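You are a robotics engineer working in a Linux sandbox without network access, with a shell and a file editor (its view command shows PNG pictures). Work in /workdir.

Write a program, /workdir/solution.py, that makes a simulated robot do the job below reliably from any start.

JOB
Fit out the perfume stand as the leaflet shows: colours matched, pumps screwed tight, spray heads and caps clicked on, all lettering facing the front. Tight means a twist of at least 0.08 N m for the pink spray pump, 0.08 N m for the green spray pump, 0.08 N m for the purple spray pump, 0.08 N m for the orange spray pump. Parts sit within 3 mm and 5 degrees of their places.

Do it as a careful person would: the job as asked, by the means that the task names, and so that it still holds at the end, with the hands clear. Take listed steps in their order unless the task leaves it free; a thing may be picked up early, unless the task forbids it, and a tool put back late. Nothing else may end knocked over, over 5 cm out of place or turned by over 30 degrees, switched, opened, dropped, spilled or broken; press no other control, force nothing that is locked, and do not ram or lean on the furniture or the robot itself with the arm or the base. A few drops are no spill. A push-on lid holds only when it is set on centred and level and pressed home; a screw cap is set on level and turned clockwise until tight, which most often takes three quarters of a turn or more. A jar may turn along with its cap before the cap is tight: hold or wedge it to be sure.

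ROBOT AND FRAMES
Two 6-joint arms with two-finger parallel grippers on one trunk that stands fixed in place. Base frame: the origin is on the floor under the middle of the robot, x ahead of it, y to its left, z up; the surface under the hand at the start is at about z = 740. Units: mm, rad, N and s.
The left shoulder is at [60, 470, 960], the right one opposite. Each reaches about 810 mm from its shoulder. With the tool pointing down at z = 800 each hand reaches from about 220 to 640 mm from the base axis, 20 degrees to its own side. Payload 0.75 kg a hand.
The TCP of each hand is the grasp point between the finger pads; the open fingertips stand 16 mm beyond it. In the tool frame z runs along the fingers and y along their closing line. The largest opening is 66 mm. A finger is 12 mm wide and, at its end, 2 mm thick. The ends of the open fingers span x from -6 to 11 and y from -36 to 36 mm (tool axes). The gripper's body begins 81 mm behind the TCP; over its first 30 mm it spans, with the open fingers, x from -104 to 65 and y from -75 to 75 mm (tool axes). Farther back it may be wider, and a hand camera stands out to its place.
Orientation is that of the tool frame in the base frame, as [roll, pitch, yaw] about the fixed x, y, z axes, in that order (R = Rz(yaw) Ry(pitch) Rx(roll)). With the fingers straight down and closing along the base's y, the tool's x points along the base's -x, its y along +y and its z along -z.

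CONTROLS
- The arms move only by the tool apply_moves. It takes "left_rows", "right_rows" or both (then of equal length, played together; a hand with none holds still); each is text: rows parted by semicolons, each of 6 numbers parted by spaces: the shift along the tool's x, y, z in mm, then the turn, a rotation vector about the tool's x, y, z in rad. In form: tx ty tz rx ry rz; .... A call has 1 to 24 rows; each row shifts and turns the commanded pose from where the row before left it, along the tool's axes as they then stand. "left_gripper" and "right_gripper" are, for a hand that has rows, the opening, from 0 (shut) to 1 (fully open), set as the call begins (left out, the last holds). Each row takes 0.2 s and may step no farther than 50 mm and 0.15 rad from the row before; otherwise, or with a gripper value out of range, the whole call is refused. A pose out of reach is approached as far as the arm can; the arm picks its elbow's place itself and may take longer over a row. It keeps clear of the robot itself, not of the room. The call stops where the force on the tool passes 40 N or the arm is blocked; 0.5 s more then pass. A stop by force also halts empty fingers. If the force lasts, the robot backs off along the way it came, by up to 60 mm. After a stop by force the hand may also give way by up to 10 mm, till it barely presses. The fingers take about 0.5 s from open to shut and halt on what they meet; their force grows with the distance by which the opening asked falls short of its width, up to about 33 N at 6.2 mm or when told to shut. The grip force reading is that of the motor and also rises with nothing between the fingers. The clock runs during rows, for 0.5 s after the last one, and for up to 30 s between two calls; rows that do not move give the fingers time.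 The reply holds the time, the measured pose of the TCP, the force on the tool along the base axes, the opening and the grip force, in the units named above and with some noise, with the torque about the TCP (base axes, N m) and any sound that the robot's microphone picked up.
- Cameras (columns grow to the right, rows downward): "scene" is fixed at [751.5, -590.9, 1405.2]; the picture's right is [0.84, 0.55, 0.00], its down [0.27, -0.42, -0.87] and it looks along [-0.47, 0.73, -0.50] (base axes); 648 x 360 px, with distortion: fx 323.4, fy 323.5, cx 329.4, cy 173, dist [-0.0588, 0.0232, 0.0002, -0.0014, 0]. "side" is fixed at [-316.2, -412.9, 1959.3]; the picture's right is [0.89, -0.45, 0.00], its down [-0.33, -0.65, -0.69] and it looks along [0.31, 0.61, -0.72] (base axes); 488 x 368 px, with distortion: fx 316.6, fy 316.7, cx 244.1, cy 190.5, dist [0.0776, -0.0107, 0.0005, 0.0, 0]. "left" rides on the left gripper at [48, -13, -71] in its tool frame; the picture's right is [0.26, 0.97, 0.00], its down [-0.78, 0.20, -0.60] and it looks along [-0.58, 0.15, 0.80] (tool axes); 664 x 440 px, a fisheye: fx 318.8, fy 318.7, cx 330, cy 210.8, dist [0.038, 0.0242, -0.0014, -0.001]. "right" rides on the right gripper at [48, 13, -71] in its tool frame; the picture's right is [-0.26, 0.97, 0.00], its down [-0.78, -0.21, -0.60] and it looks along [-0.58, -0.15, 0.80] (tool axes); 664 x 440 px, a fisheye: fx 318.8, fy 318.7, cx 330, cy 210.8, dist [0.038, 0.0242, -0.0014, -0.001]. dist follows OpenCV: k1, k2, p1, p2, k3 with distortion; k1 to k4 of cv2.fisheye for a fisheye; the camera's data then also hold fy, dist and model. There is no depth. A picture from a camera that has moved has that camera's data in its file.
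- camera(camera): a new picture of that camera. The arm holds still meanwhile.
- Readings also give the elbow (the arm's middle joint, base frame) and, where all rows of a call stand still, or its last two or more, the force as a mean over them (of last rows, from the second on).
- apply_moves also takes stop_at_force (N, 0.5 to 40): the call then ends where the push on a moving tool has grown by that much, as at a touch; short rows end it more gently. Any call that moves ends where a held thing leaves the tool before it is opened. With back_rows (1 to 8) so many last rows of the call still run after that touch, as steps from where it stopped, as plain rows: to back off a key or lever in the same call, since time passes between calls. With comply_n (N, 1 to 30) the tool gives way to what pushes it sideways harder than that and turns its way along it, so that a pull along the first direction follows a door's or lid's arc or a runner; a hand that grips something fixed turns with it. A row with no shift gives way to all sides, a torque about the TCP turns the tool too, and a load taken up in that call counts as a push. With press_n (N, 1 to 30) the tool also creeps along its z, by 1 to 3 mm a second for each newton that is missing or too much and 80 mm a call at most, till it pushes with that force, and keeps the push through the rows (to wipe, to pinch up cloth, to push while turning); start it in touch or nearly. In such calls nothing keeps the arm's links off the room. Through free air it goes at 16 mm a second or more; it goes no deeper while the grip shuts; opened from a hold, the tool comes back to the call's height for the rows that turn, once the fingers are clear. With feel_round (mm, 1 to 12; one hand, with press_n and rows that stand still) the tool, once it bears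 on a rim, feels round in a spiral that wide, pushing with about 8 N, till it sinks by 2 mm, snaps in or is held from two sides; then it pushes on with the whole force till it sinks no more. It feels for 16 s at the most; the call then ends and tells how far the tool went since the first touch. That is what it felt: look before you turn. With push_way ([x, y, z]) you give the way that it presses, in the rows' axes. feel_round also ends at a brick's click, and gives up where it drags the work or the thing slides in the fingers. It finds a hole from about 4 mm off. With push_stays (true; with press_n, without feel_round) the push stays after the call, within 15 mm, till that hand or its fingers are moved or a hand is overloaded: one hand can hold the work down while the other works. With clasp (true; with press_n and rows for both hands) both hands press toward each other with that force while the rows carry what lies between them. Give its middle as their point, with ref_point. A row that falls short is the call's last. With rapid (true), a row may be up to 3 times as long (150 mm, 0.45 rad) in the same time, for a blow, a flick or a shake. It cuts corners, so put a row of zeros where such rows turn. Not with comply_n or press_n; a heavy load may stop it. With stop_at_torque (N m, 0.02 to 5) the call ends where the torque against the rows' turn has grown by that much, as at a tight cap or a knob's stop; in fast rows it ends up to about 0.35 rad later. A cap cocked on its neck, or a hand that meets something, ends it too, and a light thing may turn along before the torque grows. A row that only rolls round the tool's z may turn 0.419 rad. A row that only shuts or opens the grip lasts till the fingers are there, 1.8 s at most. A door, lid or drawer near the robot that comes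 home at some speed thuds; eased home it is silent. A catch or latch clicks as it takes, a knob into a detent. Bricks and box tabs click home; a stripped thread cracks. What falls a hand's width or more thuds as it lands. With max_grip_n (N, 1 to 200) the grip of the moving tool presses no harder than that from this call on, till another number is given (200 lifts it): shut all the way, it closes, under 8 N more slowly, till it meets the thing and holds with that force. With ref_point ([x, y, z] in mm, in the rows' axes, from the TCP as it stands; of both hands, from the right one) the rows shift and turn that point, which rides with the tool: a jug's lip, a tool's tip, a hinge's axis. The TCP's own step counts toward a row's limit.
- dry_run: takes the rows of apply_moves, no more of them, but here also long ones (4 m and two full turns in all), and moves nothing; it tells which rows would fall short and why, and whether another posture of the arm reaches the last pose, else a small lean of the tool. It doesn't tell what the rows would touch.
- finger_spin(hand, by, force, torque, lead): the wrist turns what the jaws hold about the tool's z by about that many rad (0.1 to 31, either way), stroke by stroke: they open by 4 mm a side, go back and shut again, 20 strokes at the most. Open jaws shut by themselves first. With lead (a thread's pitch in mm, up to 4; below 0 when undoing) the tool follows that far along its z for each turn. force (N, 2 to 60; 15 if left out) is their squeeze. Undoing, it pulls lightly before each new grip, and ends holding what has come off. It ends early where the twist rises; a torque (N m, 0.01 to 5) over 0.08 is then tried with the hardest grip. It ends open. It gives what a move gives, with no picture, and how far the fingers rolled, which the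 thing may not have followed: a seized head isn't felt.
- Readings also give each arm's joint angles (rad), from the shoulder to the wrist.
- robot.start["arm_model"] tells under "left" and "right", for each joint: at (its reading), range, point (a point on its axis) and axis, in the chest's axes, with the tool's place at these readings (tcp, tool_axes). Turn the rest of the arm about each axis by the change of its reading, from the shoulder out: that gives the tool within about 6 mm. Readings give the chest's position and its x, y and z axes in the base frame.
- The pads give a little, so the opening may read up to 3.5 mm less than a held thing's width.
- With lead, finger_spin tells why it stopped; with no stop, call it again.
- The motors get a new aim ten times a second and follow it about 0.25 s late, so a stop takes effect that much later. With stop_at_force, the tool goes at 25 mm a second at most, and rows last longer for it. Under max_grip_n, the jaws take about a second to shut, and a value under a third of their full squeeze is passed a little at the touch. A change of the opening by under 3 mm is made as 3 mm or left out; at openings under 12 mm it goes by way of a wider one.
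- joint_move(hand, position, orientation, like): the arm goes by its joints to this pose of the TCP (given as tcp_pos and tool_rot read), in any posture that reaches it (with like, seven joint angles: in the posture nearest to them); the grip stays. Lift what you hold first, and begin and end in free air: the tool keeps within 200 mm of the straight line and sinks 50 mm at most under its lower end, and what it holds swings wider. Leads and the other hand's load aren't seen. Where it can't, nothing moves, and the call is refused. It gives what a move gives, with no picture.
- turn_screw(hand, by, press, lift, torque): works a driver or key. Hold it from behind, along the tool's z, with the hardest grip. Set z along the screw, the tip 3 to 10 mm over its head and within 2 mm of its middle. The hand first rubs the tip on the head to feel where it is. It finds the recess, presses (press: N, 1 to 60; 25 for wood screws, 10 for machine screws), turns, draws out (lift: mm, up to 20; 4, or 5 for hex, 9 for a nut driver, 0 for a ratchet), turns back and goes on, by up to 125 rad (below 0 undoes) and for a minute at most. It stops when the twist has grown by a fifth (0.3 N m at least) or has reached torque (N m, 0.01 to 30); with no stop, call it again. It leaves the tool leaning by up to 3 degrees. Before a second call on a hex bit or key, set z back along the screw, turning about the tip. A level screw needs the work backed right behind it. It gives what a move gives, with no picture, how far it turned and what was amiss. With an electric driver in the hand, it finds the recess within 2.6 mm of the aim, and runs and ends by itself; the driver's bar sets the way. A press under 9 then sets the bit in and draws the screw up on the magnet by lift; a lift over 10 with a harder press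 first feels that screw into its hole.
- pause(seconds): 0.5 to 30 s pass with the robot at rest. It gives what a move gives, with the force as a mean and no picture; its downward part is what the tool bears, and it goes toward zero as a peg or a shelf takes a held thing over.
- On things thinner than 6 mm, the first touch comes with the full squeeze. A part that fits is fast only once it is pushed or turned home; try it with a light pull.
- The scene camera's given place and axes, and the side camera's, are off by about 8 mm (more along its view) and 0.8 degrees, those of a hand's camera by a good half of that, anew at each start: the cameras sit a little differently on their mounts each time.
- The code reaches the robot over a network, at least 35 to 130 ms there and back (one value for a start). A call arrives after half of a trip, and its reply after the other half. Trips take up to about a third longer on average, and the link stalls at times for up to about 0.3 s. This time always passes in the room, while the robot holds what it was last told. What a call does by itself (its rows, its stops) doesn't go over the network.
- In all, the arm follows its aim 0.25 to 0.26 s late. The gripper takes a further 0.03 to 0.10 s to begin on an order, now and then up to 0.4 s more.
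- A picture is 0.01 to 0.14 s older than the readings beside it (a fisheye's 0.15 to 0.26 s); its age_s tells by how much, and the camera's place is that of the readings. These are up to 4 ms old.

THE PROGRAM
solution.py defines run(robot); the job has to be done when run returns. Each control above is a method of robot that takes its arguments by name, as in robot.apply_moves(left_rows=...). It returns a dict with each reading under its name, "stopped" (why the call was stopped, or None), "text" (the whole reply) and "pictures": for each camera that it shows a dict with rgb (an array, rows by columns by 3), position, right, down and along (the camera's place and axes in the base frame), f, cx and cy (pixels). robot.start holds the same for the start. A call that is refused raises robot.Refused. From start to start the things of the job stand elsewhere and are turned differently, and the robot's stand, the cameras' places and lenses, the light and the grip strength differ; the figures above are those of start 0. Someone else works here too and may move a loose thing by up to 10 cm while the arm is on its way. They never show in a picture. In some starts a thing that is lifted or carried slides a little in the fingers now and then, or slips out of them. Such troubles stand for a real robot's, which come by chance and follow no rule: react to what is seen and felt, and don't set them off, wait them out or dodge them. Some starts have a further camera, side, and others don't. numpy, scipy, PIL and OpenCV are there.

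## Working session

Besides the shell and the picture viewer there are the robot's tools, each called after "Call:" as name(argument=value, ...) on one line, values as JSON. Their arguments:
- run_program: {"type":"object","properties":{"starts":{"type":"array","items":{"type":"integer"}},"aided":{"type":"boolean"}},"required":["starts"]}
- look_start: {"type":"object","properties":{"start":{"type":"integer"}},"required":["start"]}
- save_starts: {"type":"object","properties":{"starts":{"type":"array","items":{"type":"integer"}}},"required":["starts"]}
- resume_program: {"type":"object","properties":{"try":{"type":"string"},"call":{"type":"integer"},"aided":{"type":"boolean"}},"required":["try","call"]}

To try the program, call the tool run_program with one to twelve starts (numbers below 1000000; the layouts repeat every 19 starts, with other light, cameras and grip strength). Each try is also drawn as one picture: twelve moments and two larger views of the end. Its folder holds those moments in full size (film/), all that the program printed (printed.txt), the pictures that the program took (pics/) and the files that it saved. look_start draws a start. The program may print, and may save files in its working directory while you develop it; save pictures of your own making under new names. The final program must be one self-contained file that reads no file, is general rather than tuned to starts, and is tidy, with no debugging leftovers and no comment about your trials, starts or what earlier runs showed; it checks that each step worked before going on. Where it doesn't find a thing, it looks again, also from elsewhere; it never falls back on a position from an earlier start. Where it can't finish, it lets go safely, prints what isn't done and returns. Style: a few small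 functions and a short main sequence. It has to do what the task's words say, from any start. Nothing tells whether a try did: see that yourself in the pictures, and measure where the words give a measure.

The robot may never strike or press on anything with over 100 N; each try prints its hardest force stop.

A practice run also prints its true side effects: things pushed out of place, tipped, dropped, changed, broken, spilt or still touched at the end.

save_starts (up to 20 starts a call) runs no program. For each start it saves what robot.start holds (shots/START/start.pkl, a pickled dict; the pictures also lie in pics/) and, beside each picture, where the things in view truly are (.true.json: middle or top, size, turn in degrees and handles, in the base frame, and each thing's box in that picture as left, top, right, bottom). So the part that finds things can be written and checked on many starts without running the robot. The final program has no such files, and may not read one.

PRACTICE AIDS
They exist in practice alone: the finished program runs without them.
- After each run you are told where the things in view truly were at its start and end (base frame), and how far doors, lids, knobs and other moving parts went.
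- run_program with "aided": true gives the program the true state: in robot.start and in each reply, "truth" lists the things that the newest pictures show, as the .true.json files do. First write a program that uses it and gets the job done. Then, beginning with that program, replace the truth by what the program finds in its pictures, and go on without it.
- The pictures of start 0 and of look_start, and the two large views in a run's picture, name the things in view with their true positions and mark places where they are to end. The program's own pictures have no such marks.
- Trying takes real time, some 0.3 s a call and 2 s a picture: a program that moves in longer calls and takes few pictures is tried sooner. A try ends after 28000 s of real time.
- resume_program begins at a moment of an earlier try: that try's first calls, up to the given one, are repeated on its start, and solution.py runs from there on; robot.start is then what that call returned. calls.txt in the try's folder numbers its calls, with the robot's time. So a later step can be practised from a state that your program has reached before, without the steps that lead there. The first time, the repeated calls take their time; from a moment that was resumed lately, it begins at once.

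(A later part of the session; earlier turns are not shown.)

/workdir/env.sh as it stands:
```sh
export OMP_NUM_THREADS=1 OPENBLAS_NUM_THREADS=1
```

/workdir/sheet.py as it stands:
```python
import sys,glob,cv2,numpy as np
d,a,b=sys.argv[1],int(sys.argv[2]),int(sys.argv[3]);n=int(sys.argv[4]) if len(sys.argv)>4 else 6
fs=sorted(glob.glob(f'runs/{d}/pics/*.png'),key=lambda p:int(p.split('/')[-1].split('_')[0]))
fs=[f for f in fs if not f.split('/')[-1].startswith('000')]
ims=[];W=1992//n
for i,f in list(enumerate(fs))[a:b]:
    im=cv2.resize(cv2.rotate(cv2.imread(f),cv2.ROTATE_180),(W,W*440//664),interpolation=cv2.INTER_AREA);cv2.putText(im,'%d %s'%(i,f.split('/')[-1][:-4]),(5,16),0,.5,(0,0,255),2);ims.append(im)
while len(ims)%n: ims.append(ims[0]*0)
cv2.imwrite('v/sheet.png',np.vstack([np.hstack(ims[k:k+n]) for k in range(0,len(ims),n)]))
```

View /workdir/v/s382.png

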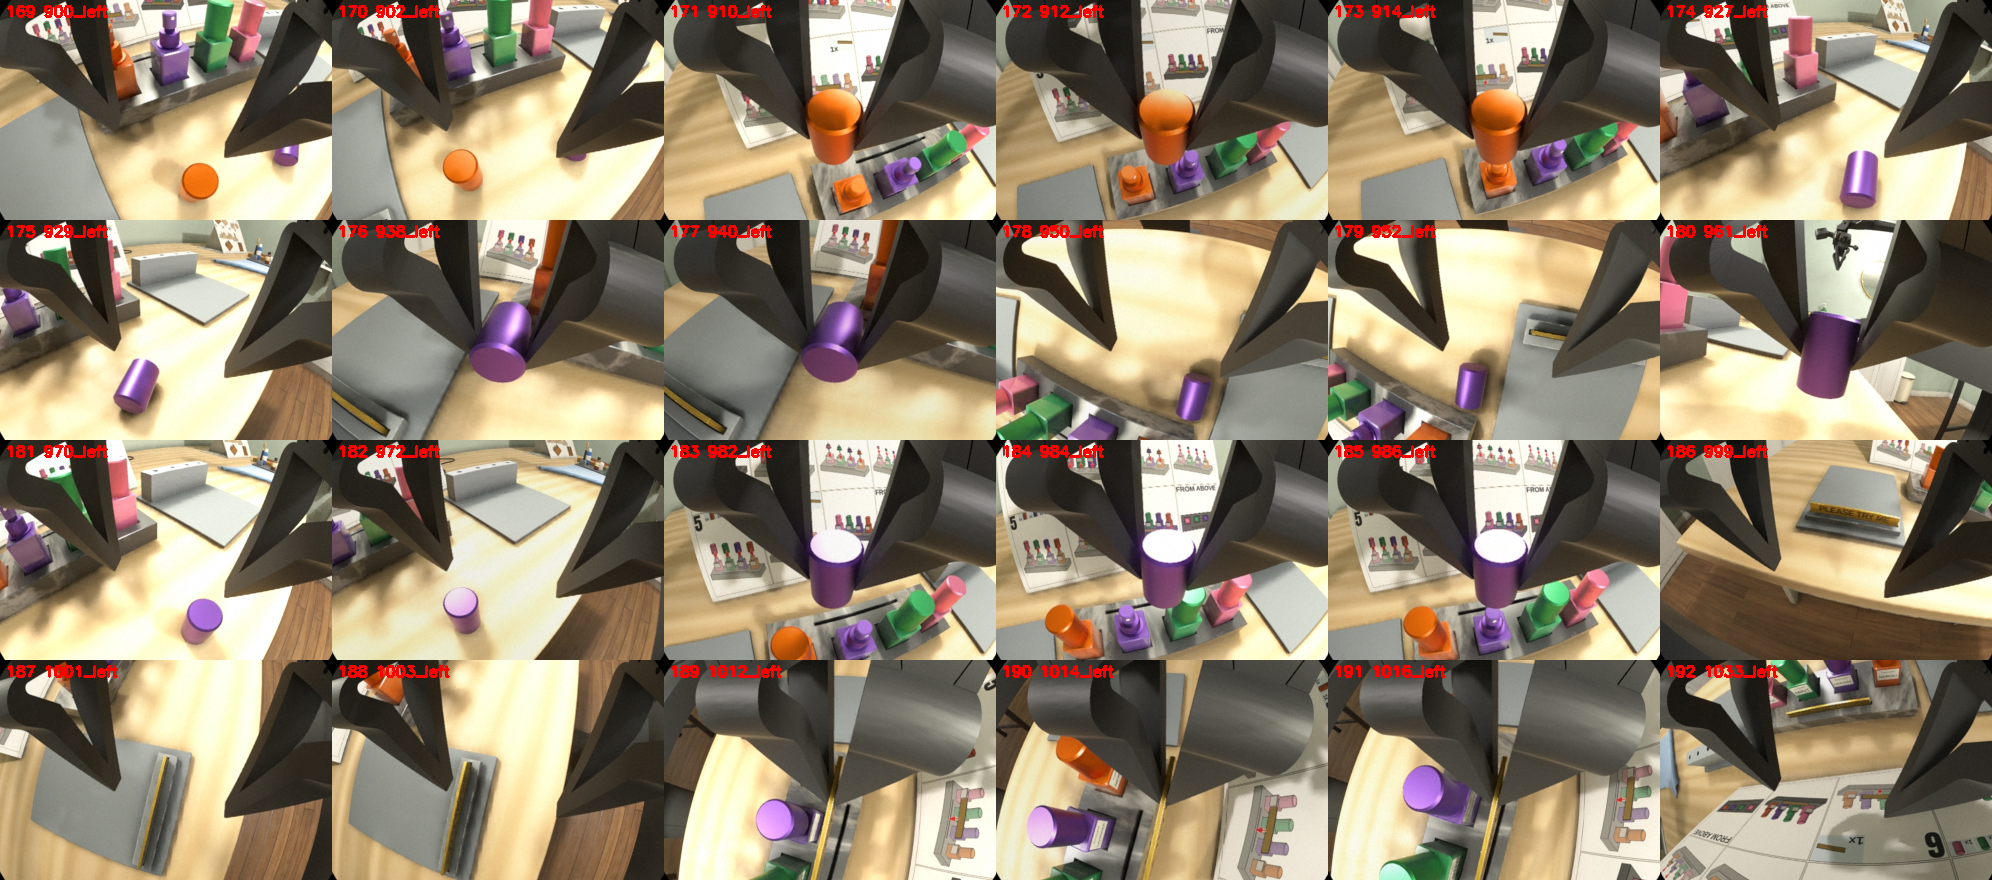

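View /workdir/v/s385.png

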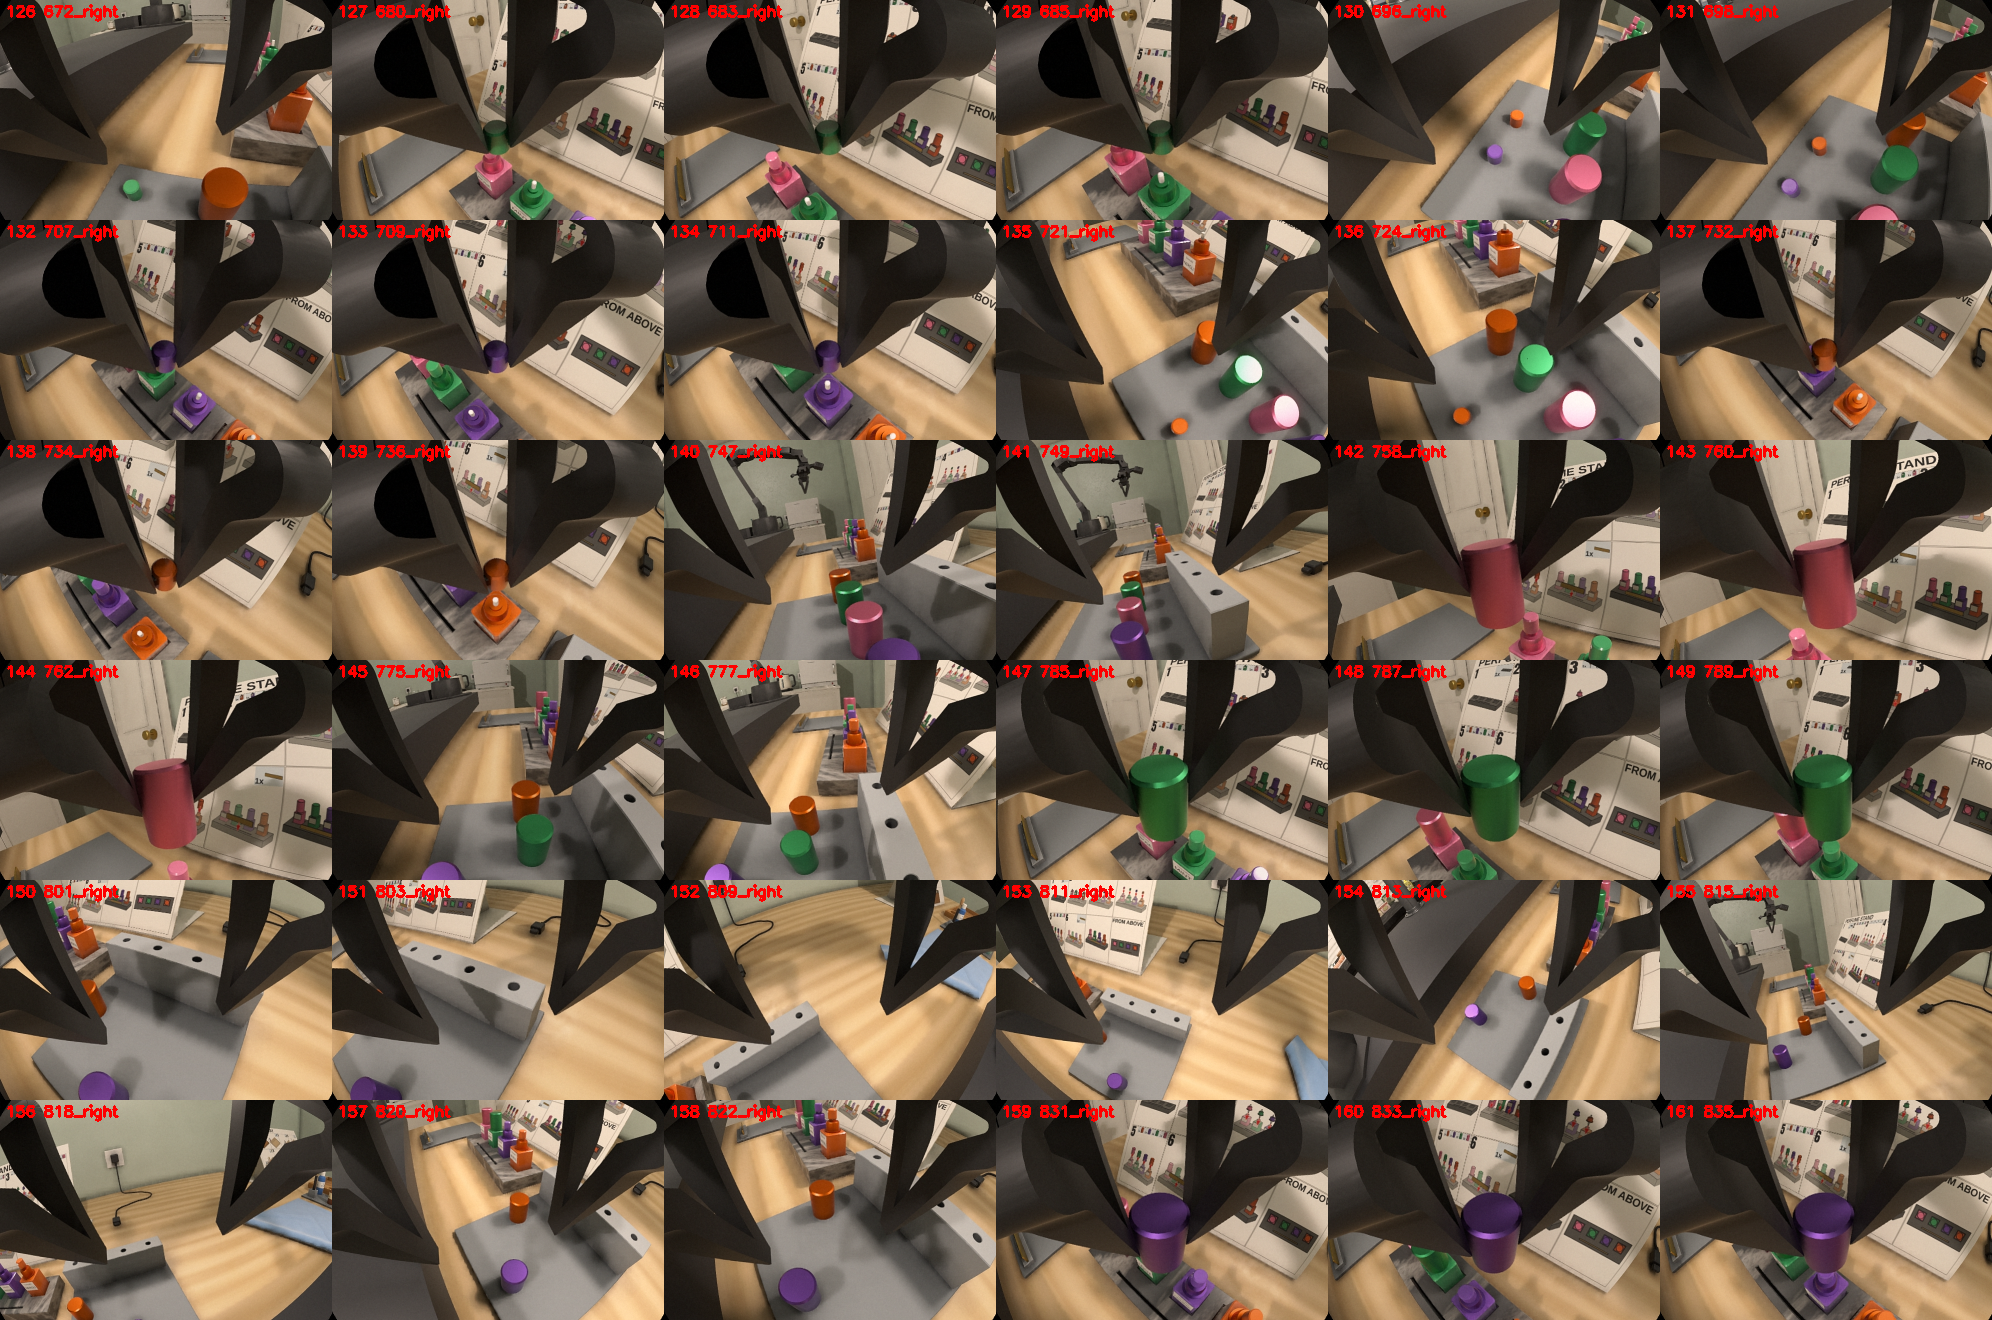

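```bash
cd /workdir && . ./env.sh && python sheet.py 039_start385 90 126 6 && cp v/sheet.png v/s385.png && python sheet.py 039_start391 30 78 8 && cp v/sheet.png v/s391.png
```

```text
(no output)
```

View /workdir/v/s385.png

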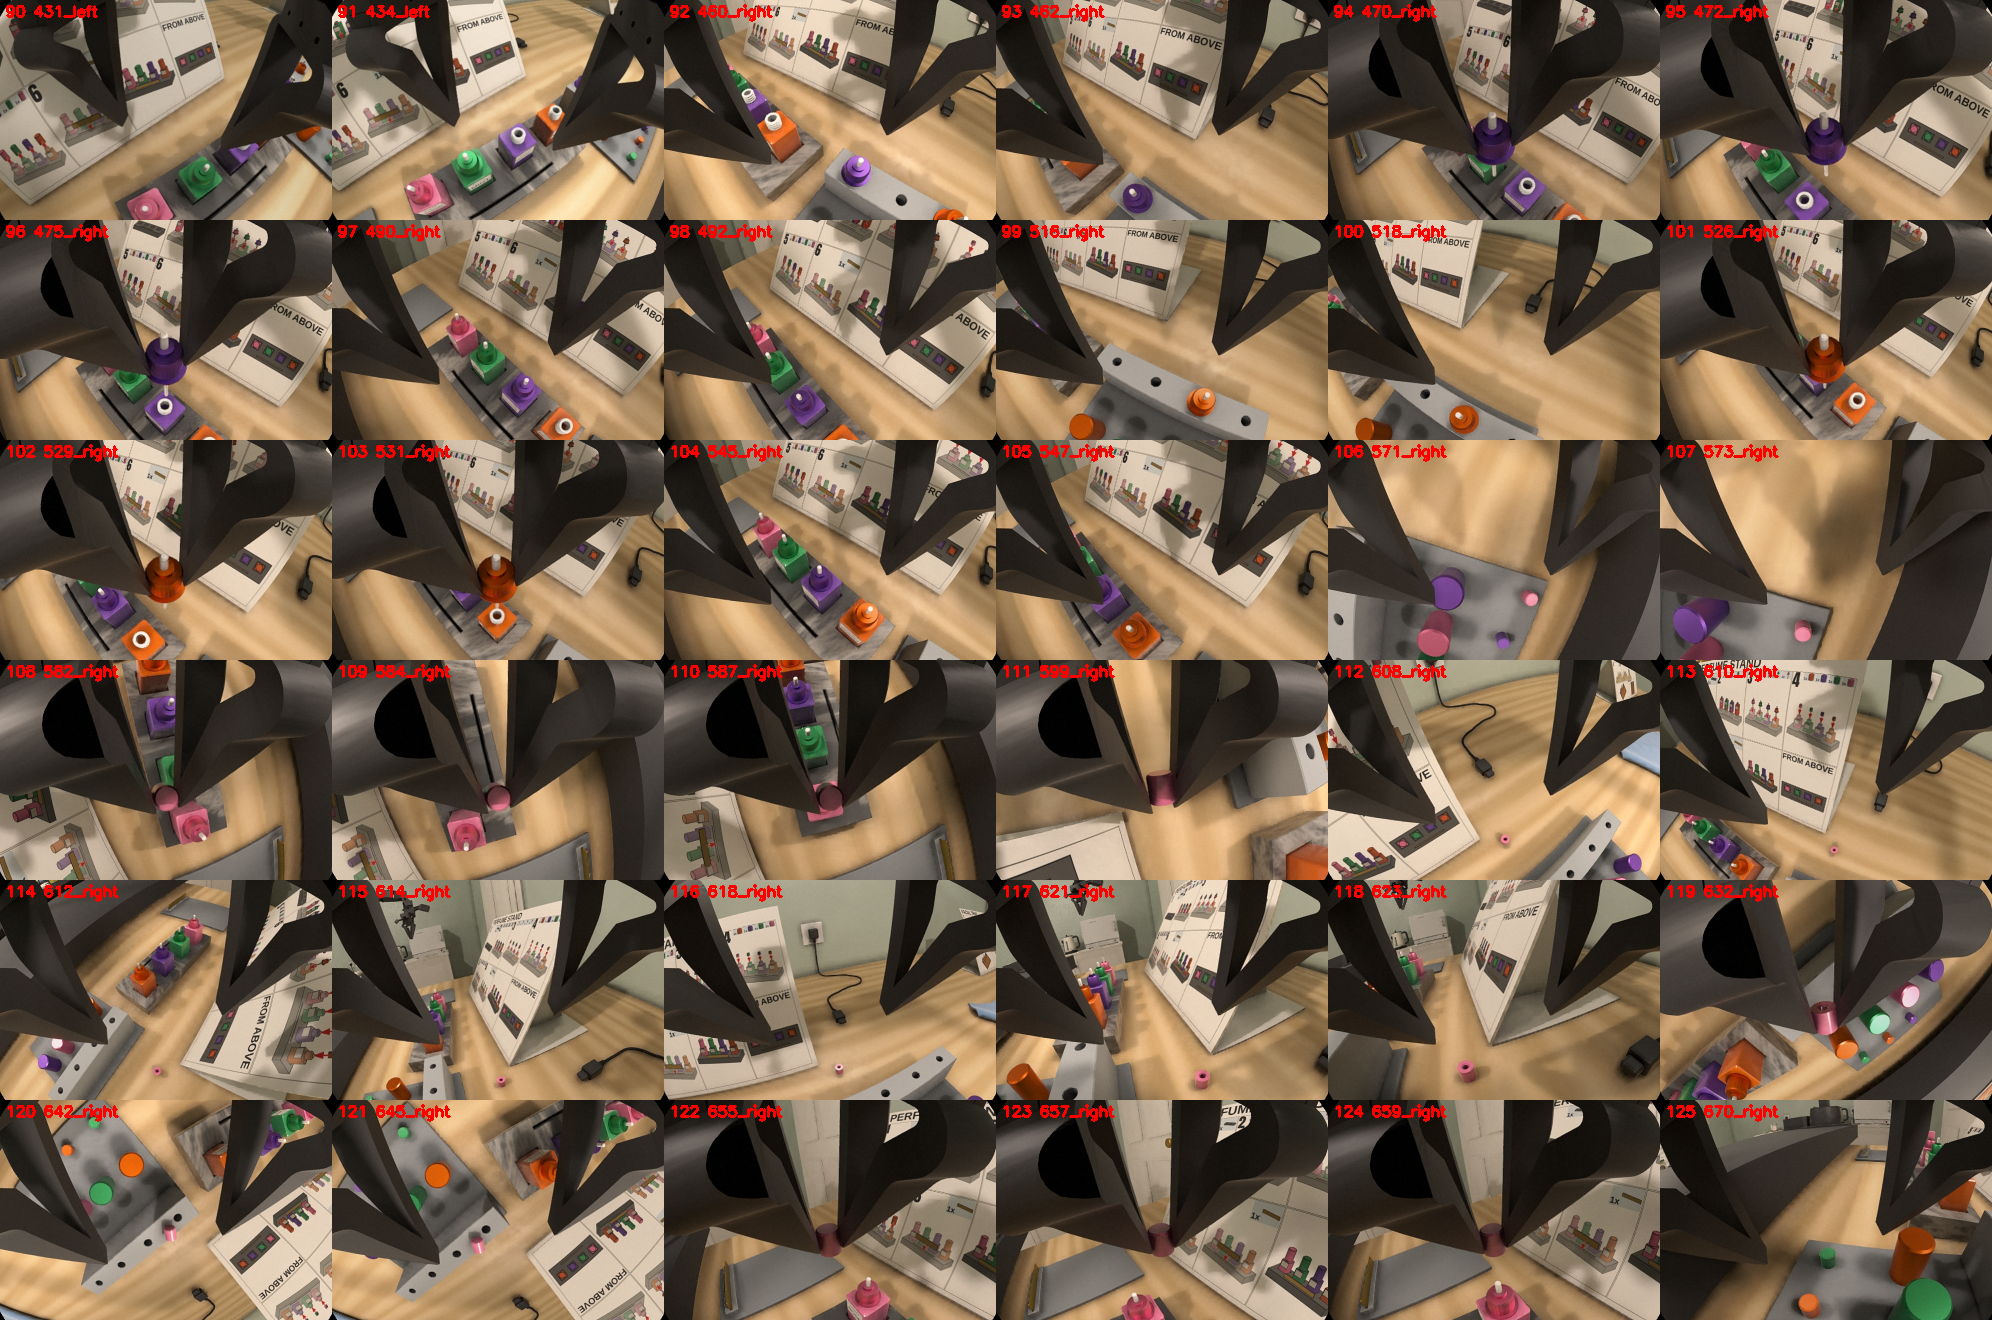

